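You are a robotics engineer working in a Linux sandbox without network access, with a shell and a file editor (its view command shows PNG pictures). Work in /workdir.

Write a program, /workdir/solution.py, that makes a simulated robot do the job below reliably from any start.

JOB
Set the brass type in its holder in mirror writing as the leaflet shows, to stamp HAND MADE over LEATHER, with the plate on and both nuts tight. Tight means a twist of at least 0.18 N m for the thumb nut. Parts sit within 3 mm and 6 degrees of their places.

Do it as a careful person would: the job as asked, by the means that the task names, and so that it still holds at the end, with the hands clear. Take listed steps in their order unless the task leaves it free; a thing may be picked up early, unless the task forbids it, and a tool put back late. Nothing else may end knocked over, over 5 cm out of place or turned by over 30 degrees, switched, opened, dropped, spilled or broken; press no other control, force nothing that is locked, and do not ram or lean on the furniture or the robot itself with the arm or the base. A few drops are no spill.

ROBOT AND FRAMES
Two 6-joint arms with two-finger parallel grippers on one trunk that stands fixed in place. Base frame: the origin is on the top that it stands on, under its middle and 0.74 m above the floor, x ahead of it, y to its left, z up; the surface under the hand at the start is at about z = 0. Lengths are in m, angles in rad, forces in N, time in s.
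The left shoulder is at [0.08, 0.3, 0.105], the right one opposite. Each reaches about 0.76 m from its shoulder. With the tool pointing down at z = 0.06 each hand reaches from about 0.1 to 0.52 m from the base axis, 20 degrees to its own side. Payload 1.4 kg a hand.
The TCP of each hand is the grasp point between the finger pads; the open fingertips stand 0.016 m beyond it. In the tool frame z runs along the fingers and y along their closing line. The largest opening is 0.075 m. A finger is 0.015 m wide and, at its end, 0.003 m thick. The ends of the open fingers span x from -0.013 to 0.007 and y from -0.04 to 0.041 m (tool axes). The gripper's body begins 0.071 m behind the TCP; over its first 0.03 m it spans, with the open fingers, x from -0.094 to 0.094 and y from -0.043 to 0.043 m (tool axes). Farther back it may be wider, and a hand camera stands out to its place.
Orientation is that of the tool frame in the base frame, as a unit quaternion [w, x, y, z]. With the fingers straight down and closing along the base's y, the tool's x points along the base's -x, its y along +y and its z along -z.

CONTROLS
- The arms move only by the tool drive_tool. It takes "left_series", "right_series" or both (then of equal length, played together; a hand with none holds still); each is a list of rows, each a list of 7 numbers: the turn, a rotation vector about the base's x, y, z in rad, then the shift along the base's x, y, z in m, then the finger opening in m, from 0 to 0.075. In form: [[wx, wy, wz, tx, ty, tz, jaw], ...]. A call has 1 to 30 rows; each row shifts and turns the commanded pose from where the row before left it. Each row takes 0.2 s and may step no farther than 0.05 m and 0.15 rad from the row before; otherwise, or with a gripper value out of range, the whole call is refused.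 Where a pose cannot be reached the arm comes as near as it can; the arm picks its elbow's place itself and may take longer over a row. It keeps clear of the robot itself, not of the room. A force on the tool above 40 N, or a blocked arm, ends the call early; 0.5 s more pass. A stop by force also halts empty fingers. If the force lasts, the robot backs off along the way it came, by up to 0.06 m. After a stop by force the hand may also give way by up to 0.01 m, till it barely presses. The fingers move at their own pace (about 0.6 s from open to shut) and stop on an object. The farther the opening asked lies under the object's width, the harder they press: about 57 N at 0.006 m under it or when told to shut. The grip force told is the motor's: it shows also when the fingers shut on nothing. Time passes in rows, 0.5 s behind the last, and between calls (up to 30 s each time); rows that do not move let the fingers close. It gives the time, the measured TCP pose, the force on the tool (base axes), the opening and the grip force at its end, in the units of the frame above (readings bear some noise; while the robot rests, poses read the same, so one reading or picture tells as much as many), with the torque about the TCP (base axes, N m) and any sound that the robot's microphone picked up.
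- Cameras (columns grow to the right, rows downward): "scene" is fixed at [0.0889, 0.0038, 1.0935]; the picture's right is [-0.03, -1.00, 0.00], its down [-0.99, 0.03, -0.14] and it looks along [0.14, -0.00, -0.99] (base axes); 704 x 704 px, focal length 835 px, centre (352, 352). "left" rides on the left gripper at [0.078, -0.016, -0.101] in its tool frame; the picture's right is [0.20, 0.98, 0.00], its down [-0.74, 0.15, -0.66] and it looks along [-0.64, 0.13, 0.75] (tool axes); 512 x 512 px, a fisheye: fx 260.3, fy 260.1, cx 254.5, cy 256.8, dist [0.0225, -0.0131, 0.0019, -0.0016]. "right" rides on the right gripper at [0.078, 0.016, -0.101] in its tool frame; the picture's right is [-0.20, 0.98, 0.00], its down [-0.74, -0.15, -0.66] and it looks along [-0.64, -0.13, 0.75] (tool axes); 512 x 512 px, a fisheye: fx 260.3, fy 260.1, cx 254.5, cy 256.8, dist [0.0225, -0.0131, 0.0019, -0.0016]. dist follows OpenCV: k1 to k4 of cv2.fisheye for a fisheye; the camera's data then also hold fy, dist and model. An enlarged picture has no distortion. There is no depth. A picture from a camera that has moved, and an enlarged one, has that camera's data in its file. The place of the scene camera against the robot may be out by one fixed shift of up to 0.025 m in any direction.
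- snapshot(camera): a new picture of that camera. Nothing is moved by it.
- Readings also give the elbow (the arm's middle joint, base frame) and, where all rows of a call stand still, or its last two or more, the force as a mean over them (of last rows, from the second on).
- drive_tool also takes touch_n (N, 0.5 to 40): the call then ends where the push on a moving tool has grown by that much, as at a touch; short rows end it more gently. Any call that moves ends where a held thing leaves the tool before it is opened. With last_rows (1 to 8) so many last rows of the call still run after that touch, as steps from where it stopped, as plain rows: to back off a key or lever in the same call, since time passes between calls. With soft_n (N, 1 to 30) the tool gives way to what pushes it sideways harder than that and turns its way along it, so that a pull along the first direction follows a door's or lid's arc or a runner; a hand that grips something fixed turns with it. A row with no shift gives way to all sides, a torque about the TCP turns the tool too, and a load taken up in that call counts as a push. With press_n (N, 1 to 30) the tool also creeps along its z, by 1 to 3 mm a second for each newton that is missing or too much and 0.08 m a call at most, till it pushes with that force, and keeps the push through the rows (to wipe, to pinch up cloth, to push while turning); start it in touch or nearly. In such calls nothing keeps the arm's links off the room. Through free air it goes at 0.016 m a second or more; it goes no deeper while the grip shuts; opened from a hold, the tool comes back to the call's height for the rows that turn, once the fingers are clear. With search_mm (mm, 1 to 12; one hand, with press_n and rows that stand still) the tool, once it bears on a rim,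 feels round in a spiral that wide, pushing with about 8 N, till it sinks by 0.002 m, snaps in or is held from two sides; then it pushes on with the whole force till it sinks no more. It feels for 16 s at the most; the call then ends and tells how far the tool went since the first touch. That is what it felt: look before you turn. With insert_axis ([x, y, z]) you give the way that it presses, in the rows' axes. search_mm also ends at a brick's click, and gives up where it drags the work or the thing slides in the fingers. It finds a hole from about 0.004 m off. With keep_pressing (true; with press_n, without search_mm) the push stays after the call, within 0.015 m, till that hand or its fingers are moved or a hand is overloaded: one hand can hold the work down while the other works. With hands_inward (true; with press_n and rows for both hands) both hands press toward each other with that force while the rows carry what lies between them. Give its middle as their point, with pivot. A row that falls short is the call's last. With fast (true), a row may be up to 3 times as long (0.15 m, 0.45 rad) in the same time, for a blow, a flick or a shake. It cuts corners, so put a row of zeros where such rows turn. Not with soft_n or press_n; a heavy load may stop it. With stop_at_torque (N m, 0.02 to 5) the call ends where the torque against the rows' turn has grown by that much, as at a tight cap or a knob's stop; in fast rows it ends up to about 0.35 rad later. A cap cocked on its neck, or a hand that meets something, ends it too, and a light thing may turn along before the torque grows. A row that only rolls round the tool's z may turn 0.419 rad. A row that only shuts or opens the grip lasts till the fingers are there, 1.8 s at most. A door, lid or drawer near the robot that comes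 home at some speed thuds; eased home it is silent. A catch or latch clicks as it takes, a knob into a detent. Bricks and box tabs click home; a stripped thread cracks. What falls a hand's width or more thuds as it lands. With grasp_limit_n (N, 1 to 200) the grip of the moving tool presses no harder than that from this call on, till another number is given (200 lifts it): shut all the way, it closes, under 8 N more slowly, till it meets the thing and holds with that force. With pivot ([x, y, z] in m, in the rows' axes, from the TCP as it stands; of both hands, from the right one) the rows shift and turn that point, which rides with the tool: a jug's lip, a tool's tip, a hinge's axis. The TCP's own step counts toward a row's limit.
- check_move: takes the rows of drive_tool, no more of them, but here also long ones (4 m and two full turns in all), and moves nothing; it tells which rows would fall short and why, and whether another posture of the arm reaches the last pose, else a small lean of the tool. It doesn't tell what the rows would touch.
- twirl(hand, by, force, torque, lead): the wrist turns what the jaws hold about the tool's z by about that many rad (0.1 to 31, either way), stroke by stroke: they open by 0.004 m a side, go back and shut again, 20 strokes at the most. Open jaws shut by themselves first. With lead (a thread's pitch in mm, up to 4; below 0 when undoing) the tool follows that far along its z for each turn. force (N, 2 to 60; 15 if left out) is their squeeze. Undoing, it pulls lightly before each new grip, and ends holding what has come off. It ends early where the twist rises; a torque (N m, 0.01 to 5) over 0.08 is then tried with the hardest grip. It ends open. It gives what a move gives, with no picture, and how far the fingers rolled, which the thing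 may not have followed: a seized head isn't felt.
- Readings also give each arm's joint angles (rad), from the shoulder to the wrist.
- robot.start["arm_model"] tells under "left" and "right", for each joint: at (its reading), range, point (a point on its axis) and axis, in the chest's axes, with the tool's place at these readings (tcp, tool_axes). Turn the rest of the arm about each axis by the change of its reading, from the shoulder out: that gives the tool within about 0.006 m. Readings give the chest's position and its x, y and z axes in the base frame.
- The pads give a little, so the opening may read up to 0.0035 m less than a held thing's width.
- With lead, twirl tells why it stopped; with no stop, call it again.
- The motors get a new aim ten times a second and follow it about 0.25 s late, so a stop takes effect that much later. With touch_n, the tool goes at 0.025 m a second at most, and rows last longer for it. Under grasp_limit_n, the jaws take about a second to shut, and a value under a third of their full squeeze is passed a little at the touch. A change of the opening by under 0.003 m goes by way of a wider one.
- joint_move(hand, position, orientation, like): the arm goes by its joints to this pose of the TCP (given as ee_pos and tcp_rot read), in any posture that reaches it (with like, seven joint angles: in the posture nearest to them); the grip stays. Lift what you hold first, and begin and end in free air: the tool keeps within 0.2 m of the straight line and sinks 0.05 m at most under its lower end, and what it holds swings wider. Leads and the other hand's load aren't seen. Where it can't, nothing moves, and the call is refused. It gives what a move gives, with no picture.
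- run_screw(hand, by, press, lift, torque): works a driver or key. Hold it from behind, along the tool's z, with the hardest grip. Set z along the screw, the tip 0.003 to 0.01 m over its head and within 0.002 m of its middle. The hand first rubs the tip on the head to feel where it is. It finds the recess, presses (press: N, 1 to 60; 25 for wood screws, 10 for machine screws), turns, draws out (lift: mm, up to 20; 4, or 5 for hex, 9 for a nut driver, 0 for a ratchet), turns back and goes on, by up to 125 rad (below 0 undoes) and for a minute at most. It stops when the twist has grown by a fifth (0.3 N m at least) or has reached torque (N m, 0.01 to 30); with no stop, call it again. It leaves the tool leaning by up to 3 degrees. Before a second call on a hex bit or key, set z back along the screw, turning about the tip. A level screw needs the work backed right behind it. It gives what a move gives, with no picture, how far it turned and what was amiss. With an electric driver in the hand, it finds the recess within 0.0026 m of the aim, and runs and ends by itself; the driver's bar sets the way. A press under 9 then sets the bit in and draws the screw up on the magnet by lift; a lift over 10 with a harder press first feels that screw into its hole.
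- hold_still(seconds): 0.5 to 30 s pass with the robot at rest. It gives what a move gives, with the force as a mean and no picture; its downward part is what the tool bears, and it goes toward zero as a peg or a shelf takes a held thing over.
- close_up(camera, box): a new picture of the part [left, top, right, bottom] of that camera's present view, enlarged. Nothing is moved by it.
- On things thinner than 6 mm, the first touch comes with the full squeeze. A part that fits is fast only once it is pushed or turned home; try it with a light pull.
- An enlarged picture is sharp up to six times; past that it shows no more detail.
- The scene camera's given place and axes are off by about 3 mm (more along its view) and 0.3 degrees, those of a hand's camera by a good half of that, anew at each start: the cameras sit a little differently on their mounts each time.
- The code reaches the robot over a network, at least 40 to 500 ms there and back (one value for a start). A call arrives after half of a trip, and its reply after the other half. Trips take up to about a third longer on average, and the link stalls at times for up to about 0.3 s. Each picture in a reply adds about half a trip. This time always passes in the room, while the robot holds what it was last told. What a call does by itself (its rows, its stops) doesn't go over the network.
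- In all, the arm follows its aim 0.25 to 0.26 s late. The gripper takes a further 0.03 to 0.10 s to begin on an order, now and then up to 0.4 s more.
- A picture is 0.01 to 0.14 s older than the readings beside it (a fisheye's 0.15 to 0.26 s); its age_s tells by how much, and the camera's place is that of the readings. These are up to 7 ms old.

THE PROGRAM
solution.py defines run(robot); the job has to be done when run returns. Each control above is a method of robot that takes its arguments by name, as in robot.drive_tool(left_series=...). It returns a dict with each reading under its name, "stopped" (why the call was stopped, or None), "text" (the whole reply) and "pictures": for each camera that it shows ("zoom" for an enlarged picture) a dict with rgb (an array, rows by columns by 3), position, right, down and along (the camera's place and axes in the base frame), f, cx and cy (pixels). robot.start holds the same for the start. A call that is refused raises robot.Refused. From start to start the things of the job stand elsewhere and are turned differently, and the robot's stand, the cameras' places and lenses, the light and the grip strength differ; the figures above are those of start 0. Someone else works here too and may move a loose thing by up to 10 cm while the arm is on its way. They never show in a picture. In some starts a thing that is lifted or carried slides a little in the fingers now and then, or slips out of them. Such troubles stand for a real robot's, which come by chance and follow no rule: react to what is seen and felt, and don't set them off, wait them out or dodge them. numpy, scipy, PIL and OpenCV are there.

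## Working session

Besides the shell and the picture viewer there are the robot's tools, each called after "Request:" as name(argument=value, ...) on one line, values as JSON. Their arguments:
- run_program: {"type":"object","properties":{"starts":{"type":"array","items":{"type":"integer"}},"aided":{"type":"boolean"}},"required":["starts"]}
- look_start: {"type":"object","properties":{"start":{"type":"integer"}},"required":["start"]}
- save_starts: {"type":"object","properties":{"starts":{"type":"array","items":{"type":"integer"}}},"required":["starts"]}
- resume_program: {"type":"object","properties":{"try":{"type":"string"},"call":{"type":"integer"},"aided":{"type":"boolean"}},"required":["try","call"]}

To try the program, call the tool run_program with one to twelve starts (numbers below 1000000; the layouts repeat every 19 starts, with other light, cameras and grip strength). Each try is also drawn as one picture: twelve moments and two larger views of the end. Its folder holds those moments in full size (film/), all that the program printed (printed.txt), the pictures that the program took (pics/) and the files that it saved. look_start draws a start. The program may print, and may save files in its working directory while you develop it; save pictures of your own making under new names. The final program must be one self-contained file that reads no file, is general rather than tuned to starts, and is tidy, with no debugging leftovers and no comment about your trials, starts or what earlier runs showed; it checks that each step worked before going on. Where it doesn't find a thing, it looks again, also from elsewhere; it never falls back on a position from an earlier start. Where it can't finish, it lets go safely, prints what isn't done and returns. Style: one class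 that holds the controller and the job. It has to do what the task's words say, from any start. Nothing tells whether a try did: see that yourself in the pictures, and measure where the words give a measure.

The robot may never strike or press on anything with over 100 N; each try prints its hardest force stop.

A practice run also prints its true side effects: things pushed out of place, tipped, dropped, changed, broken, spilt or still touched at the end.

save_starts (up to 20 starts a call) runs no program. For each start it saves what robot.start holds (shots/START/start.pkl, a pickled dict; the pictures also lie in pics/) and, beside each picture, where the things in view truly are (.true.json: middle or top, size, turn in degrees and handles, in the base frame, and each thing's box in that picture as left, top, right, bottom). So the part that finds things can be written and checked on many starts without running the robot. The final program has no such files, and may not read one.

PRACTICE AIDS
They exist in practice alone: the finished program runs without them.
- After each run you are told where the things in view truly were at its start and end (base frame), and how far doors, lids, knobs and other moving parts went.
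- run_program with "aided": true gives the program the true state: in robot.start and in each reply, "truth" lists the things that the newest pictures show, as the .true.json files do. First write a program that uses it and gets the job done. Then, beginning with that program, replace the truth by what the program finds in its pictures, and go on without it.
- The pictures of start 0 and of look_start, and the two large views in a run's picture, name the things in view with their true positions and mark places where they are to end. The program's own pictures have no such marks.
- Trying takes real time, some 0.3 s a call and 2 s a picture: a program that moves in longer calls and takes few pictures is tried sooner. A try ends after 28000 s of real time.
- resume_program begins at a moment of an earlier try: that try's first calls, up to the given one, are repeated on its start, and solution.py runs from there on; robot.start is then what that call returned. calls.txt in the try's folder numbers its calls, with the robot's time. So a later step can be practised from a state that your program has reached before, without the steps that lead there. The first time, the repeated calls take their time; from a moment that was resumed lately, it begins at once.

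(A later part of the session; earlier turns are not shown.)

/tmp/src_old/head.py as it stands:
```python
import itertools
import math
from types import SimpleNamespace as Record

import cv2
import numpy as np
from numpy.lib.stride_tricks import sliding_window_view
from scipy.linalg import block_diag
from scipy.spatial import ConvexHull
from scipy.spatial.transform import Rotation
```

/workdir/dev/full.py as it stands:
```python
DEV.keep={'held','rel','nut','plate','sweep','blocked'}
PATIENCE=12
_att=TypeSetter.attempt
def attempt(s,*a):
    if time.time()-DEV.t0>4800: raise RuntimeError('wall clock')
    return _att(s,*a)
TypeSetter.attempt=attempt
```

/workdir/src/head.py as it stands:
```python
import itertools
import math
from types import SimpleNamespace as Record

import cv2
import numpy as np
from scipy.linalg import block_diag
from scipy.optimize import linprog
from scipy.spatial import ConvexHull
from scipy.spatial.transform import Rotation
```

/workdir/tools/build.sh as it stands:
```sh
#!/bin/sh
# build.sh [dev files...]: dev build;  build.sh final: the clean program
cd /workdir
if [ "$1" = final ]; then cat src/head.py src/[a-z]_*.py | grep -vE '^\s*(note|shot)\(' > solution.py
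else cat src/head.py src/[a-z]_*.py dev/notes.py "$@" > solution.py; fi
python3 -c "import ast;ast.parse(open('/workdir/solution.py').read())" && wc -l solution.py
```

```bash
cd /workdir && cat src/h_look.py
```

```text
    # ------------------------------------------------------------ looking

    def picture(self, name, lens, points=None, rim=0):
        """A camera's whole view, or the part of it round the points, short of its rim, enlarged."""
        if points is None:
            return view_of(self.robot.snapshot(camera=name)["pictures"][name])
        uv = pixels(lens, points).clip(rim, lens.size - rim)
        half = max(np.ptp(uv, axis=0).max() / 2, lens.size[0] / 12 + 1)
        middle = ((uv.max(0) + uv.min(0)) / 2).clip(rim + half, lens.size - rim - half)
        corners = [int(b) for b in (*(middle - half), *(middle + half))]
        return view_of(self.robot.close_up(camera=name, box=corners)["pictures"]["zoom"])

    def look(self, arm, points=None):
        """A picture from the hand, with the fingers as all that blocks it."""
        view = self.picture(arm.name, changed(arm.lens, pose=true_camera(arm, arm.q)), points, rim=70)
        arm.q = joint_angles(arm.side, view.read @ inv(arm.mount))
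        view.pose, view.tool = true_camera(arm, arm.q), true_tool(arm, arm.q)
        view.blockers = finger_solids(view.tool, arm.held.width if arm.held else arm.width)
        return view

    def among(self, view, middle, half, without=None):
        """The view with whatever stands between the camera and the place round middle as blockers."""
        probes = middle + box_corners(*[np.linspace(-half, half, 5)] * 3)
        solids = placed(np.eye(4), self.solids(without), -0.0005)
        near = [s for s in solids if hidden(placed(np.eye(4), [s], half / 4), probes, view.pose[:3, 3]).any()]
        decoys = outlines_of([part for part in self.parts if part is not without], 0.002) + placed(self.leaflet, LEAFLET.solids)
        decoys += placed(self.holder, self.mounted(plate=False), 0.002) + placed(np.eye(4), view.blockers, 0.002)
        return changed(view, blockers=view.blockers + placed(np.eye(4), near, -0.001), decoys=decoys)

    def dressed_holder(self):
        """The holder's edges, with those of what has been put on it."""
        lines = [apply(PIECE_SEATS[pocket], loop(o, PIECE_FACE)) for pocket in self.filled for o in OUTLINES[POCKETS[pocket]]]
        lines += [apply(PLATE_SEAT, loop(o, z)) for o in PLATE_OUTLINES for z in (0, -PLATE_THICKNESS) if self.plate_on]
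        solids = [s for pocket in self.filled for s in placed(PIECE_SEATS[pocket], PIECES[None].solids, 0.0012)]
        solids += placed(PLATE_SEAT, PLATE.solids) * self.plate_on
        solids += [s for stud in self.nuts_on for s in placed(NUT_SEATS[stud], [NUT_KIND.box], 0.002)]
        return with_edges(HOLDER, lines, 0.003, solids)

    def orient_holder(self, sightings):
        """Turns the empty holder's pose round if the gap shows in the other row."""
        votes = sum(way * refine([view], MIDDLE_POCKET, T @ half, spread(1e-4, 0.01), 0).share
                    for view, T in sightings for way, half in ((1, np.eye(4)), (-1, HALF_TURN)))
        note("holder votes %.2f of %d" % (votes, len(sightings)))
        if votes < 0 and not self.filled:
            self.holder = self.holder @ HALF_TURN

    def scene_views(self):
        """The scene camera's whole view and enlarged tiles of the table; the first time, finds the fixed things."""
        whole = self.picture("scene", None)
        whole.pose = self.scene_shift @ whole.read
        first = self.leaflet is None
        if first:
            fit = find_slab(whole)
            if fit.share < 0.5:
                raise Trouble("the slab is not found")
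            self.slab = fit.pose
        tiles, half = [], np.array([0.15, 0.12])
        for middle in box_corners((-0.19, 0.09), np.linspace(-0.44, 0.44, 5), (0,))[:, :2] + self.slab[:2, 3]:
            corners = box_corners(*zip(middle - half - 0.015, middle + half + 0.015), (0, 0.03))
            if in_view(whole, pixels(whole, box_corners(*np.linspace(middle - half, middle + half, 5).T, (0,)))).any():
                tiles.append(changed(self.picture("scene", whole, corners), low=middle - half, high=middle + half))
        if first:
            slab = refine(tiles, SLAB, self.slab, spread(0.01, (0.2, 0.2, 2)), 0.002).pose
            self.scene_shift = shift(z=SLAB_TOP - slab[2, 3]) @ self.scene_shift
            self.slab = levelled(pose(slab[:3, :3], (*slab[:2, 3], SLAB_TOP)))
        for view in [whole, *tiles]:
            view.pose = self.scene_shift @ view.read
        if first:
            fit = find_leaflet(whole, self.slab)
            if fit.share < 0.5:
                raise Trouble("the leaflet is not found")
            self.leaflet = fit.pose
        for view in [whole, *tiles]:
            view.blockers = placed(self.leaflet, LEAFLET.solids, 0.002) + placed(self.slab, SLAB.solids, -0.002) \
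                + self.stands()[:-1] + [s for arm in self.arms for s in arm_solids(arm)]
        return whole, tiles

    def find_holder(self, whole, tiles):
        """Looks for the holder in a whole view and its enlarged tiles; tells whether it is there."""
        shape, fits = self.dressed_holder(), []
        if self.holder is not None and still_there(tiles, shape, self.holder):
            return True
        for fit in find_long_part(whole, tiles, shape, self.slab, 360 if self.filled else 180):
            T = bedded(whole, self.slab, fit.pose)
            fits.append(changed(refine(fit.views, shape, T, spread((0.01, 0.01, 0.003), (0.7, 0.7, 2)), 0.0015),
                                views=fit.views))
        fit = best_of(fits)
        note("holder", [round(f.share, 2) for f in fits])
        if fit.share < 0.5:
            return False
        before, self.holder = self.holder, bedded(whole, self.slab, fit.pose)
        if before is not None and apart(before, self.holder) < 0.01 and before[:3, 0] @ self.holder[:3, 0] < -0.99:
            self.holder = self.holder @ HALF_TURN
        elif before is None or apart(before, self.holder) >= 0.01:
            self.orient_holder([(view, fit.pose) for view in fit.views])
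        return True

    def overviews(self):
        """Each half of the slab as a hand's camera shows it from high up."""
        for arm in self.arms:
            for q in self.viewpoints(arm, apply(self.slab, (-0.12 * arm.side, 0, 0.08)), 0.06)[:1]:
                self.park(but=arm)
                self.travel(arm, q, WIDE_OPEN)
                yield self.look(arm)

    def survey(self):
        """Looks the whole table over: with the scene camera, and with the hands' for what that does not show."""
        self.park()
        whole, tiles = self.scene_views()
        if not self.plate_on and not (self.plate and self.plate.on_bars and still_there(tiles, PLATE, self.plate.pose)):
            self.plate = find_plate(whole, tiles, self.slab)
        on_top = [self.plate] if self.plate and not self.plate_on and not self.plate.on_bars else []
        masked = [changed(view, blockers=view.blockers + outlines_of(on_top, 0.001)) for view in [whole, *tiles]]
        if not self.find_holder(masked[0], masked[1:]) and not any(self.find_holder(view, [view]) for view in self.overviews()):
            raise Trouble("the holder is not found")
        for view in tiles:
            view.blockers += placed(self.holder, HOLDER.solids[:1] + self.mounted(), 0.001)
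            view.blockers += outlines_of([self.plate] if self.plate and not self.plate_on else [], 0.001)
        found = [part for part in small_parts(tiles, self.slab)
                 if all(np.linalg.norm((part.pose[:3, 3] - place)[:2]) > 0.008 for place in self.doubted)]
        before, self.parts = self.parts, found
        for part in before:
            if part.seen_close and self.lacking(part.kind) > 0 and all(apart(part.pose, p.pose) > 0.016 for p in found):
                self.parts.append(part)
        note("survey", [k.name for k in self.missing()], [(p.letter or p.kind.name, p.pose[:3, 3].round(3).tolist()) for p in self.parts])
        for arm in self.arms:
            if not arm.calibrated:
                self.calibrate(arm)
        for view in self.overviews() if self.plate is None else ():
            if plate := find_plate(view, [view], self.slab):
                self.plate = plate
                break
        self.sweep(tiles)
        stock = [*SPARES, *(letter for pocket, letter in POCKETS.items() if pocket not in self.filled)]
        letters = [part.letter for part in self.parts]
        for part in self.parts:
            if not part.seen_close and letters.count(part.letter) > stock.count(part.letter):
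                part.letter = None

    def lacking(self, kind):
        """How many parts of this kind are not accounted for."""
        loose = len(POCKETS) + len(SPARES) - len(self.filled) if kind is PIECE_KIND else len(STUDS) - len(self.nuts_on)
        return loose - sum(part.kind is kind for part in self.parts)

    def missing(self):
        return [kind for kind in (PIECE_KIND, NUT_KIND) if self.lacking(kind) > 0]

    def forget(self, part, near=None):
        """Strikes a part off the loose ones; if it is lost, it is looked for near that place first."""
        self.parts = [other for other in self.parts if other is not part]
        self.doubted += [] if near is None else [near]

    def viewpoints(self, arm, point, margin):
        """Joint readings at which the hand's camera looks down on the point, the steepest first."""
        room, found = self.obstacles(arm), []
        angles = np.arange(8) * np.pi / 4 + min(1.0, 5 * self.unrest) * self.random.random()
        for lean, heading, roll in itertools.product((0.15, 0.45, 0.75), angles, angles):
            R = rz(heading) @ ry(lean) @ DOWN @ rz(roll)
            q = readings_for(arm, pose(R, point + R @ (0.035, 0, -0.14)))
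            if leeway(q) > 0.15 and self.clearance(arm, q, WIDE_OPEN, room) > margin:
                eye = true_camera(arm, q)[:3, 3]
                if (steep := unit(eye - point)[2]) > 0.6 and not hidden(self.solids(), point[None] + 0.02 * UP, eye)[0]:
                    found.append((steep, q))
        return [q for _, q in sorted(found, key=lambda f: -f[0])]

    def nearest_viewpoints(self, point):
        """The arm that is best placed to look at the point, and its viewpoints."""
        for arm in sorted(self.arms, key=lambda arm: 0.12 * arm.parked - arm.side * point[1]):
            if options := self.viewpoints(arm, point, 0.025):
                return arm, options
        return None, []

    def calibrate(self, arm):
        """Finds how far the arm truly is from its readings, from views of the holder and the plate."""
        tilt = 0.1 if self.holder[2, 2] > 0.9999 else 0.5
        marks = [Record(shape=self.dressed_holder(), pose=self.holder, cov=spread((0.001, 0.001, 0.0005), (tilt, tilt, 0.2)))]
        if self.plate and self.plate.on_bars and not self.plate_on:
            marks.append(Record(shape=PLATE, pose=self.plate.pose, cov=spread((0.0015, 0.0015, 0.0007), 0.25)))
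        places = [apply(mark.pose, (x, 0, 0)) for mark in marks for x in (0, -0.08, 0.08)]
        options = [q for place in places for q in self.viewpoints(arm, place, 0.045)]
        views, sightings, agree = [], [], []

        def sighted(view, *doubt):
            found = []
            for k, mark in enumerate(marks):
                view.pose = true_camera(arm, view.q)
                fit = find_near(view, mark.shape, mark.pose, *doubt)
                note("cal", arm.name, k, "share %.2f" % fit.share, getattr(fit, "count", 0), (twist_of(inv(mark.pose) @ fit.pose) * MMDEG).round(1) if fit.share else "")
                if fit.share > 0.65 and fit.count > 150:
                    found.append((view.q, k, changed(fit, pose=inv(view.pose) @ fit.pose, view=view)))
            return found

        self.park(but=arm)
        while options and len(views) < 12 and len({id(q) for (q, _, _), good in zip(sightings, agree) if good}) < 6:
            self.travel(arm, max(options, key=lambda q: min(np.linalg.norm((q - view.q) * (2, 2, 2, 1, 1, 0.7))
                                                            for view in views)) if views else options[0], WIDE_OPEN)
            views.append(changed(self.look(arm), q=arm.q))
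            views[-1].blockers += placed(self.leaflet, LEAFLET.solids) + self.stands()[:-1]
            shot("cal", views[-1], [])
            sightings += sighted(views[-1], *((0.018, 3.5, 200) if sum(agree) < 6 else (0.008, 2, 80)))
            agree = solve_arm(arm, marks, sightings)
        sightings = [sighting for view in views for sighting in sighted(view, 0.003, 0.7, 10)]
        agree = solve_arm(arm, marks, sightings)
        note("calibrated", np.array(agree, int), (arm.error * 1000).round(0))
        if len({id(q) for (q, _, _), good in zip(sightings, agree) if good}) < 4:
            arm.error, arm.from_world = np.zeros_like(arm.error), np.eye(4)
            raise Trouble(f"the {arm.name} arm is not calibrated")
        self.orient_holder([(fit.view, fit.view.pose @ fit.pose) for _, k, fit in sightings if k == 0])
        arm.calibrated = True

    def sweep(self, views):
        """Looks with the hands' cameras till nothing is missing: where a part was lost, and where these views show nothing."""
        cells = apply(self.slab, box_corners(np.arange(-0.5, 0.51, 0.025), np.arange(-0.3, 0.23, 0.025), (0,)))
        cells[:, 2] = floor_under(self.slab, cells) + 0.008
        cells = cells[(distance(self.stands() + placed(self.leaflet, LEAFLET.solids), cells) > 0.005) & (cells[:, 0] > 0.0)]
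        under = distance(self.solids(), cells) < 0.003
        cells[under, 2] = 0.04

        def shown(view):
            inside = ((cells[:, :2] > view.low) & (cells[:, :2] < view.high)).all(1)
            return inside & np.all([in_sight(view, cells + d) for d in box_corners(*[(-0.01, 0.01)] * 2, (0.004,))], axis=0)

        likely = np.where(np.any([shown(view) for view in views], axis=0) | under, 0.01, 1.0)
        likely *= np.exp(-np.maximum(beyond(self.slab, SLAB_HALF, cells) - 0.05, 0) / 0.03)
        for place in self.doubted[-2:]:
            likely += 5 * np.exp(-np.linalg.norm((cells - place)[:, :2], axis=1) / 0.04)
        near = np.linalg.norm(cells[:, None, :2] - cells[:, :2], axis=2)
        for _ in range(24):
            worth = (near < 0.06) @ likely
            if not self.missing() or worth.max() < 1.5 and self.wanted():
                break
            current = next((arm.side for arm in self.arms if not arm.parked), 0)
            k = np.argmax(worth * np.where(cells[:, 1] * current < -0.08, 0.4, 1))
            arm, options = self.nearest_viewpoints(cells[k])
            if options:
                self.park(but=arm)
                self.travel(arm, options[int(min(self.unrest, 0.6) * self.random.random() * len(options))], WIDE_OPEN)
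                view = self.look(arm, cells[k] + at_height(ring(0.095), 0.01))
                view = changed(self.among(view, cells[k], 0.1), low=cells[k, :2] - 0.09, high=cells[k, :2] + 0.09)
                self.add_parts(view)
                likely[shown(view)] *= 0.03
            likely *= np.interp(near[k], (0.03, 0.06, 0.08), (0.1, 0.4, 1))

    def add_parts(self, view):
        """Adds the missing parts that a hand's view shows."""
        found = [part for part in small_parts([view], self.slab) if all(apart(part.pose, p.pose) > 0.016 for p in self.parts)]
        self.parts += found
        strays = [part for kind in self.missing() if (part := stray_part(view, kind, found))]
        self.parts += strays
        for part in found + strays:
            part.seen_close = True
        note("sweep", ((view.low + view.high) / 2).round(3), [(p.letter or p.kind.name, p.askew, p.pose[:3, 3].round(3).tolist()) for p in found + strays])
        shot("sweep", view, [(p.kind.shape, p.pose) for p in found + strays])

    def relocate(self, arm, part):
        """Finds a loose part anew from close by."""
        kind, before, middle = part.kind, part.pose, part.pose[:3, 3]
        if kind is PLATE_KIND:
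            fit = find_near(view := self.look(arm), PLATE, before, 0.006, 1.5 if part.on_bars else 4, 40 if part.on_bars else 160)
            fit.score, fit.letter = fit.share, None
        else:
            view = self.among(self.look(arm, middle + box_corners(*[(-0.024, 0.024)] * 3)), middle, 0.03, part)
            fit = part_at(view, kind, middle, self.slab, 0.016, FROM_HAND)
            tipped = part_askew(view, kind, middle, 0.012) if part.askew or fit.score < 0.65 else fit
            part.askew = tipped.score > fit.score + 0.08
            fit = tipped if part.askew else fit
        note("relocate", part.letter, getattr(fit, "letter", 0), "score %.2f" % fit.score, (twist_of(inv(before) @ fit.pose) * MMDEG).round(1) if fit.score > 0 else "", "ASKEW" * bool(part.askew))
        shot("rel", view, [(PIECES[fit.letter] if kind is PIECE_KIND else kind.shape, fit.pose)] if fit.score > 0 else [])
        if fit.score < kind.least_score:
            self.forget(part, middle)
            raise Trouble(f"a {kind.name} is not where it was")
        part.pose, part.seen_close = fit.pose, True
        if part.letter and not fit.letter and angle(before[:3, 2], fit.pose[:3, 2]) < 0.5:
            part.pose = fit.pose @ (HALF_TURN if before[:3, 1] @ fit.pose[:3, 1] < 0 else np.eye(4))
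        else:
            part.letter = fit.letter
        if kind is not PLATE_KIND and not part.askew:
            lowest = apply(part.pose, kind.corners)[:, 2].min()
            above = lowest - min((0.0, SLAB_TOP), key=lambda floor: abs(lowest - floor))
            part.pose = pose(part.pose[:3, :3], along_ray(view, part.pose[:3, 3], part.pose[2, 3] - above))
            note("above %.1f" % (above * 1000), "moved", ((part.pose - before)[:3, 3] * 1000).round(1))

    def look_closer(self, parts):
        """Measures one of the parts from close by, for want of a way to take any of them."""
        for part in parts:
            arm, options = self.nearest_viewpoints(part.pose[:3, 3]) if not part.seen_close else (None, [])
            if options:
                self.park(but=arm)
                self.travel(arm, options[len(options) // 3], WIDE_OPEN)
                return self.relocate(arm, part)
        raise Trouble("no part that is needed is found within reach")

    def fit_held(self, arm, view):
        """Measures how the part sits in the fingers, unless it still shows where it was measured."""
        held, kind = arm.held, arm.held.part.kind
        shape, upright, pad = shape_of(held.part), pose(DOWN), shift(*DOWN @ PAD)
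        near, T = in_frame(view, upright @ inv(view.tool)), upright @ held.pose
        if held.share:
            fit = refine([near], shape, T, spread(0.00008, 0.2), 0)
            note("same %.2f of %.2f" % (fit.share, held.share), (twist_of(inv(T) @ fit.pose) * MMDEG).round(2))
            if fit.share > held.share - 0.13:
                return
        cell, doubt = max(0.0004, pixel_size(near, T[:3, 3])), sighted_spread(near, T, 0.003, 0.0002, 0.3)
        fit = best_of(refine([near], shape, B, doubt, 0.0008, T) for _, B in [(0, T), *search(near, shape, [T], 0.004, cell, 1)])
        note("held near %.2f" % fit.share)
        if fit.share < 0.82:
            poses = [shift(z=dz) @ pad @ pose(ry(a)) @ inv(pad) @ T for dz in (0, -0.003, 0.003, -0.007)
                     for a in np.radians(np.arange(-45, 46, 3 if kind is PLATE_KIND else 5))]
            slid = [refine([near], shape, B, upright_spread(B, (0.003, 0.002, 0.003), (1, 4, 1)), 0.0012)
                    for _, B in search(near, shape, poses, 0.012, cell, 8)]
            fit = max([fit, *slid], key=lambda other: (other.share - 0.06 * (other is not fit)) * other.count ** 0.25)
        note("held share %.2f n %d" % (fit.share, fit.count), (twist_of(inv(held.pose) @ inv(upright) @ fit.pose) * MMDEG).round(2), "y %.2f" % (1000 * fit.pose[1, 3]))
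        if fit.share < 0.5:
            shot("heldbad", view, [(shape, view.tool @ held.pose)])
            raise Trouble(f"the {kind.name} is not seen in the fingers")
        held.pose, held.share = inv(upright) @ fit.pose, fit.share

    def inspect(self, arm):
        """Looks at the part that has been picked up, and reads its letter where the face shows."""
        held, part = arm.held, arm.held.part
        T = true_tool(arm, arm.q) @ held.pose
        view = self.look(arm, None if part.kind is PLATE_KIND else T[:3, 3] + box_corners(*[(-0.02, 0.02)] * 3))
        self.fit_held(arm, view)
        T = view.tool @ held.pose
        shot("held", view, [(shape_of(part), T)])
        if part.kind is PIECE_KIND and T[:3, 2] @ unit(view.pose[:3, 3] - T[:3, 3]) > 0.35:
            likeness, letter, turned = read_letter(view, T)[0]
            note("held letter", part.letter, letter, "%.2f" % likeness)
            if likeness > 0.75 and abs(turned[:3, 0] @ T[:3, 0]) > 0.9:
                part.letter, held.pose = letter, inv(view.tool) @ turned

    def fit_holder(self, view):
        fit = find_near(view, self.dressed_holder(), self.holder, 0.003, 0.7, 8)
        note("holder share %.2f" % fit.share, getattr(fit, "count", 0), (twist_of(inv(self.holder) @ fit.pose) * MMDEG).round(2) if fit.share else "")
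        if fit.share < 0.5:
            shot("holderbad", view, [(self.dressed_holder(), self.holder)])
            raise Trouble("the holder is not where it was")
        self.holder = fit.pose

    def sight(self, arm, seat):
        """Measures the held part and the holder in one picture; gives the part's pose over its seat."""
        held, part = arm.held, arm.held.part
        middle = (true_tool(arm, arm.q) @ held.pose)[:3, 3]
        points = np.r_[middle + box_corners(*[(-0.016, 0.016)] * 3),
                       apply(self.holder, seat[:3, 3] * (1, 1, 0) + at_height(ring(0.042), 0))]
        view = self.look(arm, None if part.kind is PLATE_KIND else points)
        self.fit_held(arm, view if part.kind is PLATE_KIND else self.among(view, middle, 0.02, part))
        T = view.tool @ held.pose
        self.fit_holder(changed(view, blockers=view.blockers + placed(T, part.kind.shape.solids, 0.0007)))
        shot("sight", view, [(shape_of(part), T), (self.dressed_holder(), self.holder)])
        return inv(self.holder @ seat) @ view.tool @ held.fix @ held.pose

    def check_pockets(self, arm, pockets):
        """Makes sure with the hand's camera that each of these pockets has the right piece home in it."""
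        view = self.look(arm, apply(self.holder, at_height(ring(0.05, centre=np.mean(pockets, axis=0)), 0.005)))
        self.fit_holder(view)
        for pocket in pockets:
            T, letter = self.holder @ PIECE_SEATS[pocket], POCKETS[pocket]
            others = [s for other in self.filled - {pocket} for s in placed(PIECE_SEATS[other], PIECES[None].solids)]
            among = changed(view, blockers=view.blockers + placed(self.holder, others + HOLDER.solids))
            fit = refine([among], PIECES[letter], T, spread((0.002, 0.002, 0.0001), 1), 0.001)
            off, guesses = twist_of(inv(T) @ fit.pose), read_letter(view, fit.pose)
            likeness = max(value for value, same, B in guesses if same == letter and B[:3, 0] @ T[:3, 0] > 0.9)
            note("seated", letter, "share %.2f" % fit.share, (off * MMDEG).round(2), "%.2f" % likeness, guesses[0][1], "%.2f" % guesses[0][0])
            if fit.share < 0.55 or abs(off[:3]).max() > 0.0018 or np.linalg.norm(off[3:]) > 0.08 \
                    or guesses[0][0] > max(0.75, likeness + 0.1):
                shot("seatedbad", view, [(PIECES[letter], fit.pose)])
                self.filled.remove(pocket)
                self.doubted.append(T[:3, 3])
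        shot("seated", view, [(self.dressed_holder(), self.holder)])
        if not self.filled >= set(pockets):
            raise Trouble("a piece is not home in its pocket")

    def check_plate(self, arm):
        """Makes sure with the hand's camera that the plate lies flat on the holder."""
        view = self.look(arm)
        self.fit_holder(changed(view, blockers=view.blockers + placed(self.holder @ PLATE_SEAT, PLATE.solids, 0.001)))
        view.blockers += placed(self.holder, self.mounted() + HOLDER.solids)
        fit = find_near(view, PLATE, self.holder @ PLATE_SEAT, 0.002, 0.7, 10)
        corners = apply(inv(self.holder @ PLATE_SEAT) @ fit.pose, PLATE_KIND.corners) if fit.share > 0.5 else np.inf
        note("plate share %.2f" % fit.share, fit.share and (twist_of(inv(self.holder @ PLATE_SEAT) @ fit.pose) * MMDEG).round(2))
        shot("plate", view, [(PLATE, fit.pose)] if fit.share else [])
        if abs(corners - PLATE_KIND.corners).max() > 0.003:
            raise Trouble("the plate is not flat on the holder")
        self.plate_on = True

    def nut_height(self, arm, stud):
        """How high the nut on this stud stands over the plate."""
        view = self.look(arm, apply(self.holder, at_height(ring(0.06, centre=stud), 0.005)))
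        self.fit_holder(view)
        seat = self.holder @ NUT_SEATS[stud]
        fit = best_of(refine([view], NUT, seat @ shift(z=z), spread((0.0007, 0.0007, 0.002), 1), 0.001)
                      for z in np.arange(0, 0.009, 0.0015))
        note("nut share %.2f" % fit.share, (twist_of(inv(seat) @ fit.pose) * MMDEG).round(2))
        shot("nut", view, [(NUT, fit.pose), (self.dressed_holder(), self.holder)])
        if fit.share < 0.5:
            del self.nuts_on[stud]
            self.doubted.append(seat[:3, 3])
            raise Trouble("a nut is not on its stud")
        return (inv(seat) @ fit.pose)[2, 3]
```

```bash
cd /workdir && cat src/j_job.py
```

```text
    # ------------------------------------------------------------ handling

    def take(self, plan):
        """Picks the planned part up; gives the arm, or None if a closer look tells against it."""
        part = plan.part
        for _ in range(4):
            arm = plan.arm
            self.park(but=arm)
            note("take", part.letter or part.kind.name, arm.name, "moves", plan.moves, "cost %.2f" % plan.cost, part.pose[:3, 3].round(3), "tool", tool_note(part.pose @ plan.grip.approach))
            self.hover(arm, part.pose @ plan.grip.approach, plan.grip.opening)
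            self.relocate(arm, part)
            if not self.seats(part) or (plan := self.plan([part])) is None:
                return None
            T = part.pose @ plan.grip.approach
            way = twist_of(inv(true_tool(arm, arm.q)) @ shift(z=LOOKOUT) @ T)
            if plan.arm is arm and np.linalg.norm(way[:3]) < 0.02 and np.linalg.norm(way[3:]) < 0.3:
                break
        else:
            raise Trouble(f"no grip on a {part.kind.name} is settled on")
        arm.aim, arm.jaw = arm.q, plan.grip.opening
        self.come_down(arm, T)
        off = self.home_in(arm, T)
        note("down off", (twist_of(inv(T) @ true_tool(arm, arm.q)) * MMDEG).round(1))
        if np.linalg.norm(off[:3]) > 0.0045:
            raise Trouble(f"the fingers did not get round a {part.kind.name}")
        self.grip(arm, 0.0)
        note("width %.1f of %.1f" % (arm.width * 1000, plan.grip.width * 1000))
        if not -0.005 < arm.width - plan.grip.width < 0.0045:
            self.grip(arm, plan.grip.opening)
            raise Trouble(f"the grip missed a {part.kind.name}")
        arm.held = Record(part=part, pose=twist(off * (1, 0, 1, 0, 1, 0)) @ inv(plan.grip.pose), width=plan.grip.width,
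                          share=0.0, fix=np.eye(4), taken_at=T)
        self.lift(arm, HOVER)
        self.inspect(arm)
        return arm

    def let_go(self, arm, opening):
        """Opens the fingers by that much and lifts the hand clear."""
        opening, arm.held = min(arm.held.width + opening, WIDE_OPEN), None
        self.grip(arm, opening)
        self.lift(arm, LOOKOUT + 0.005)

    def put_down(self, arm, target):
        """Stands the held part on the table and finds it again there."""
        part, T = arm.held.part, target.pose @ inv(arm.held.pose)
        note("stage", target.stage.rest, target.pose[:3, 3].round(3), "tip %.0f" % np.degrees(angle(target.pose[:3, 2], target.stage.pose[:3, 2])), tool_note(T))
        self.hover(arm, T)
        self.inspect(arm)
        T = target.pose @ inv(arm.held.pose)
        self.come_down(arm, T, 0.004)
        if apart(true_tool(arm, arm.q), T) > 0.009:
            raise Trouble("something is in the way where a part was to stand")
        self.move(arm, shift(z=-0.002) @ T, step=0.003)
        note("set down at", (twist_of(inv(T) @ true_tool(arm, arm.q)) * MMDEG).round(1))
        part.pose, part.askew = target.stage.pose, False
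        self.let_go(arm, GAP)
        self.relocate(arm, part)

    @staticmethod
    def fix_distance(arm, high):
        """Corrects the held part's distance from the camera, as it seems that much higher than what it stands on."""
        if abs(high) < 0.004:
            tool, eye = true_tool(arm, arm.q), changed(arm.lens, pose=true_camera(arm, arm.q))
            T = tool @ arm.held.fix @ arm.held.pose
            arm.held.fix = inv(tool) @ pose(T[:3, :3], along_ray(eye, T[:3, 3], T[2, 3] - high)) @ inv(arm.held.pose)

    def ease_in(self, arm, seat):
        """Dips one corner of the held piece into its pocket, slides it up to the walls there and rights it."""
        room, grip = self.obstacles(arm), arm.held.pose

        def readings(T):
            return readings_for(arm, self.holder @ T @ inv(grip))

        def offset():
            return (inv(self.holder @ seat) @ true_tool(arm, arm.q) @ grip)[:3, 3]

        def freedom(corner):
            q = readings(eased(seat, corner, 0, 0, 0.007, 1))
            return min(self.clearance(arm, q, arm.width, room), 0.04 * leeway(q))

        corners = sorted(itertools.product((1, -1), repeat=2), key=freedom, reverse=True)
        corners = [corner for corner in corners if freedom(corner) > -0.001] or corners[:1]
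        self.hover(arm, self.holder @ seat @ inv(grip))
        for attempt in range(6):
            self.sight(arm, seat)
            arm.aim, grip, corner = arm.q, arm.held.pose, corners[attempt % len(corners)]
            self.come_down(arm, self.holder @ seat @ inv(grip), POCKET_DEPTH + 0.004)
            lag = offset()[2] - POCKET_DEPTH - 0.004
            note("over", (offset() * 1000).round(1), corner, "%.4f" % freedom(corner))
            if lag < 0.005:
                arm.aim, farther = (arm.aim + arm.q) / 2, 1 + 0.15 * attempt
                deeper = max(0.0, lag / 2) + 0.0007 * attempt
                self.follow(arm, [readings(eased(seat, corner, max(x, x * farther), max(y, y * farther),
                                                 z - deeper * (z < POCKET_DEPTH), lean)) for x, y, z, lean in EASING])
                note("eased", (offset() * 1000).round(1))
                if offset()[2] < PIECE_KIND.inside and abs(offset()[:2]).max() < 0.005:
                    return
                shot("blocked", self.look(arm, (T := true_tool(arm, arm.q) @ grip)[:3, 3] + box_corners(*[(-0.025, 0.025)] * 3)), [(shape_of(arm.held.part), T), (self.dressed_holder(), self.holder)])
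            self.lift(arm, LOOKOUT - (inv(self.holder @ seat) @ true_tool(arm, arm.aim) @ grip)[2, 3], 0.008)
        raise Trouble("a piece does not go into its pocket")

    def lower_on(self, arm, seat):
        """Lowers the held plate or nut over the studs, steering by the hand's camera."""
        kind = arm.held.part.kind
        feet = kind.corners[kind.corners[:, 2] < kind.corners[:, 2].min() + 1e-4]

        def seated():
            return self.holder @ seat @ inv(arm.held.fix @ arm.held.pose)

        self.hover(arm, seated())
        self.sight(arm, seat)
        arm.aim, pushes = arm.q, 0
        for attempt in range(14):
            aside = np.r_[np.zeros((2, 2)), ring(0.0012, 6)[[0, 3, 1, 4, 2, 5]]][pushes % 8]
            self.come_down(arm, self.holder @ shift(*aside) @ inv(self.holder) @ seated(), kind.entry + 0.003)
            over = self.sight(arm, seat)
            miss = abs(apply(seat @ over, feet) - apply(seat, feet) - (*aside, 0))[:, :2].max()
            note("over", (twist_of(over) * MMDEG).round(2), "miss %.2f" % (miss * 1000))
            arm.aim = (arm.aim + arm.q) / 2
            if miss > 0.001 + 0.0001 * attempt:
                continue
            self.move(arm, shift(*self.holder[:3, 2] * (kind.release - over[2, 3])) @ true_tool(arm, arm.aim), step=0.003)
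            over, pushes = self.sight(arm, seat), pushes + 1
            note("pushed", (twist_of(over) * MMDEG).round(2))
            if over[2, 3] < kind.inside and abs(over[:2, 3]).max() < 0.002:
                return
            if kind is NUT_KIND:
                self.fix_distance(arm, over[2, 3] - kind.entry)
        raise Trouble(f"a {kind.name} does not go on")

    def set_piece(self, arm, target):
        part = arm.held.part
        self.ease_in(arm, target.seat)
        self.forget(part)
        self.filled.add(target.place)
        self.let_go(arm, 0.008)
        self.check_pockets(arm, [target.place])

    def proofread(self):
        """Looks over all the type in the holder, a third at a time."""
        for x in (-0.057, 0, 0.057):
            middle = apply(self.holder, (x, 0, 0.01))
            arm, options = self.nearest_viewpoints(middle)
            if not options:
                continue
            self.park(but=arm)
            self.travel(arm, options[len(options) // 3], WIDE_OPEN)
            self.check_pockets(arm, [pocket for pocket in POCKETS if abs(pocket[0] - x) < 0.02])

    def set_plate(self, arm, target):
        self.lower_on(arm, target.seat)
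        self.plate.pose, self.plate.on_bars = self.holder @ target.seat, False
        self.let_go(arm, 0.012)
        self.check_plate(arm)

    def set_nut(self, arm, target):
        part = arm.held.part
        self.lower_on(arm, target.seat)
        self.forget(part)
        self.nuts_on[target.place] = False
        self.let_go(arm, GAP)

    def spin(self, arm, path):
        """Turns the nut through one stroke with a light grip and goes back; tells whether it ran free."""
        self.grip(arm, 0.0, force=12)
        if arm.width < 2 * NUT_RADIUS - 0.005:
            raise Trouble("the grip missed the nut on its stud")
        free = self.follow(arm, path[1:], stop_at_torque=0.12)
        k = np.argmin(np.linalg.norm(path - arm.q, axis=1))
        note("stroke", free, k, len(path), "%.1f" % (arm.width * 1000), (twist_of(inv(true_tool(arm, path[k])) @ true_tool(arm, arm.q)) * MMDEG).round(1), arm.torque)
        self.grip(arm, NUT_OPENING)
        self.follow(arm, path[k::-1])
        return free

    def firm_up(self, arm, path):
        """Turns the nut on in small steps with the full grip; tells whether the wrist has felt it tight."""
        self.grip(arm, 0.0)
        twists, tight = [], False
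        for q in np.linspace(path[:-1], path[1:], 4, endpoint=False, axis=1).reshape(-1, 6)[1:32]:
            if not self.follow(arm, [q]):
                break
            twists.append(arm.torque @ self.holder[:3, 2])
            if tight := len(twists) > 1 and np.mean(twists[-2:]) > FIRM or sum(t > ENOUGH for t in twists) > 5:
                break
        note("firm", tight, np.round(twists, 2))
        self.follow(arm, [arm.q])
        self.grip(arm, NUT_OPENING)
        return tight

    def tighten(self, stud):
        """Runs the nut down its stud till it is snug on the plate, and then makes it tight."""
        arm, stroke = self.stroke_round(stud)
        self.park(but=arm)
        self.hover(arm, self.holder @ stroke[0], NUT_OPENING)
        snug = tight = False
        for _ in range(10):
            down = self.nut_height(arm, stud) < 0.0025
            if tight and down:
                self.nuts_on[stud] = True
                return
            path, arm.aim = np.array([readings_for(arm, self.holder @ T) for T in stroke]), arm.q
            self.come_down(arm, self.holder @ stroke[0])
            self.home_in(arm, self.holder @ stroke[0])
            if snug and down:
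                snug, tight = False, self.firm_up(arm, path)
            else:
                if snug:        # it binds high on the stud: back it off, so that the thread takes anew
                    self.follow(arm, path[1:])
                    self.spin(arm, path[::-1])
                    self.follow(arm, path[-2::-1])
                snug, tight = not all(self.spin(arm, path) for _ in range(3)), False
            self.lift(arm, LOOKOUT)
        raise Trouble("a nut does not become tight")

    # ------------------------------------------------------------ the job

    def wanted(self):
        """The parts that may be handled next: the type first, then the plate, then the nuts."""
        if len(self.filled) < len(POCKETS):
            pieces = [part for part in self.parts if part.kind is PIECE_KIND and self.seats(part)]
            read = [part for part in pieces if part.letter]
            return read if len(read) >= len(POCKETS) - len(self.filled) else pieces
        if not self.plate_on:
            return [self.plate] if self.plate else []
        return [part for part in self.parts if part.kind is NUT_KIND]

    def undone(self):
        """What is still to do, in words."""
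        empty = [letter for pocket, letter in POCKETS.items() if pocket not in self.filled]
        loose = len(STUDS) - sum(self.nuts_on.values())
        return [f"set the type {' '.join(empty)}"] * bool(empty) + ["put the plate on"] * (not self.plate_on) \
            + [f"tighten {loose} of the nuts"] * bool(loose)

    def step(self):
        """Tightens a nut, or moves one part: into its seat, or to where it can be gripped for that."""
        if loose := [stud for stud, tight in self.nuts_on.items() if not tight]:
            return self.tighten(loose[0])
        parts = self.wanted()
        if any(part.kind is PLATE_KIND and part.on_bars for part in parts):
            self.proofread()
        if (plan := self.plan([part for part in parts if part.askew]) or self.plan(parts)) is None:
            return self.look_closer(parts)
        if (arm := self.take(plan)) is None:
            return
        part = arm.held.part
        unread = part.kind is PIECE_KIND and part.letter is None
        if (target := self.target_for(arm, 1 + unread)) is None:
            raise Trouble(f"there is no place for a {part.kind.name} as it is held")
        if target.seat is None:
            self.put_down(arm, target)
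        else:
            note("seat", target.place, tool_note(self.holder @ target.seat @ inv(arm.held.pose)))
            {"piece": self.set_piece, "plate": self.set_plate, "nut": self.set_nut}[part.kind.name](arm, target)

    def recover(self):
        """Brings the hands up after a step has failed, and puts what they hold back where it was taken."""
        for arm in self.arms:
            arm.aim = arm.q
            if not arm.parked and true_tool(arm, arm.q)[2, 3] < 0.085:
                if not arm.held and arm.jaw == 0 and arm.width > 0.004:
                    self.grip(arm, arm.width + GAP)
                self.move(arm, shift(z=0.035) @ true_tool(arm, arm.q))
            if arm.held:
                self.hover(arm, arm.held.taken_at)
                self.come_down(arm, arm.held.taken_at, 0.002)
                self.let_go(arm, GAP)

    def attempt(self, *actions):
        """Does the actions in turn; tells whether all have worked."""
        try:
            for action in actions:
                action()
        except (Trouble, self.robot.Refused) as trouble:
            note("TROUBLE", trouble)
            self.last_trouble = str(trouble)
            self.shunned += [(arm.name, arm.q) for arm in self.arms if not arm.parked]
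            return False
        return True

    def run(self):
        self.attempt(self.swing_aside)
        in_order, furthest, idle = False, 0, 0
        while self.undone() and idle < PATIENCE:
            in_order = self.attempt(self.step) if in_order else self.attempt(self.recover, self.survey)
            progress = len(self.filled) + self.plate_on + sum(1 + tight for tight in self.nuts_on.values())
            furthest, idle = max(furthest, progress), 0 if progress > furthest else idle + 1
            self.unrest = 0.08 * max(0, idle - 2)
        if not self.attempt(self.recover, self.park):
            self.attempt(self.recover, self.park)
        print(f"Not done: {'; '.join(self.undone())} ({self.last_trouble})." if self.undone()
              else "The type is set, the plate is on and both nuts are tight.")


def run(robot):
    TypeSetter(robot).run()
```

```bash
cd /workdir && sed 's/4800/480/' dev/full.py > dev/smoke.py && sh tools/build.sh dev/smoke.py
```

```text
2180 solution.py
```

Request:
run_program(starts=[19])

```text
start 19: the program ran to its end; ended at 239 s after 107 calls; force stops 0; side effects: none; picture: runs/025_start19/film.png
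truly, at the start (base frame, m): type holder middle [0.305, -0.095, 0.027], turned -90.0 degrees; letter h type middle [0.206, -0.302, 0.009], turned -84.0 degrees; letter a type middle [0.423, -0.41, 0.025], turned 125.0 degrees; letter n type middle [0.219, -0.185, 0.013], turned -98.0 degrees; letter d type middle [0.189, 0.197, 0.013], turned 55.0 degrees; letter m type middle [0.208, -0.219, 0.013], turned -113.0 degrees; letter a type middle [0.375, 0.244, 0.025], turned 95.0 degrees; letter d type middle [0.293, 0.236, 0.025], turned 101.0 degrees; letter e type middle [0.372, 0.019, 0.025], turned -70.0 degrees; diamond type middle [0.502, 0.209, 0.013], turned 98.0 degrees; letter l type middle [0.518, -0.022, 0.008], turned -137.0 degrees; letter e type middle [0.2, -0.34, 0.013], turned -3.0 degrees; letter a type middle [0.183, 0.001, 0.013], turned -1.0 degrees; letter t type middle [0.369, -0.03, 0.025], turned -155.0 degrees; letter e type middle [0.373, -0.071, 0.025], turned -125.0 degrees; letter r type middle [0.498, 0.142, 0.013], turned -67.0 degrees
truly, at the end (base frame, m): type holder middle [0.305, -0.095, 0.027], turned -90.0 degrees; letter h type middle [0.206, -0.302, 0.009], turned -84.0 degrees; letter a type middle [0.322, -0.057, 0.033], turned -90.0 degrees; letter n type middle [0.219, -0.185, 0.013], turned -98.0 degrees; letter d type middle [0.189, 0.197, 0.013], turned 55.0 degrees; letter m type middle [0.208, -0.219, 0.013], turned -113.0 degrees; letter a type middle [0.375, 0.244, 0.025], turned 95.0 degrees; letter d type middle [0.293, 0.236, 0.025], turned 101.0 degrees; letter e type middle [0.322, -0.019, 0.033], turned -90.0 degrees; diamond type middle [0.502, 0.209, 0.013], turned 98.0 degrees; letter l type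 middle [0.518, -0.022, 0.008], turned -137.0 degrees; letter e type middle [0.2, -0.34, 0.013], turned -3.0 degrees; letter a type middle [0.322, -0.152, 0.033], turned -90.0 degrees; letter t type middle [0.288, -0.095, 0.033], turned -90.0 degrees; letter h type middle [0.513, -0.407, 0.008], turned -61.0 degrees; letter e type middle [0.288, -0.057, 0.033], turned -90.0 degrees
CRASH Traceback (most recent call last):
  File "solution.py", line 2153, in run
    try: main(job)
         ~~~~^^^^^
  File "solution.py", line 2157, in main
    job.run()
    ~~~~~~~^^
  File "solution.py", line 2111, in run
    in_order = self.attempt(self.step) if in_order else self.attempt(self.recover, self.survey)
               ~~~~~~~~~~~~^^^^^^^^^^^
  File "solution.py", line 2178, in attempt
    if time.time()-DEV.t0>480: raise RuntimeError('wall clock')
                               ^^^^^^^^^^^^^^^^^^^^^^^^^^^^^^^^
RuntimeError: wall clock
```

```bash
cd /workdir && sh tools/build.sh dev/full.py && df -h /workdir | tail -1 && du -sh runs
```

```text
2180 solution.py
/dev/vda        252G  4.4G   77G   6% /
2.0G	runs
```

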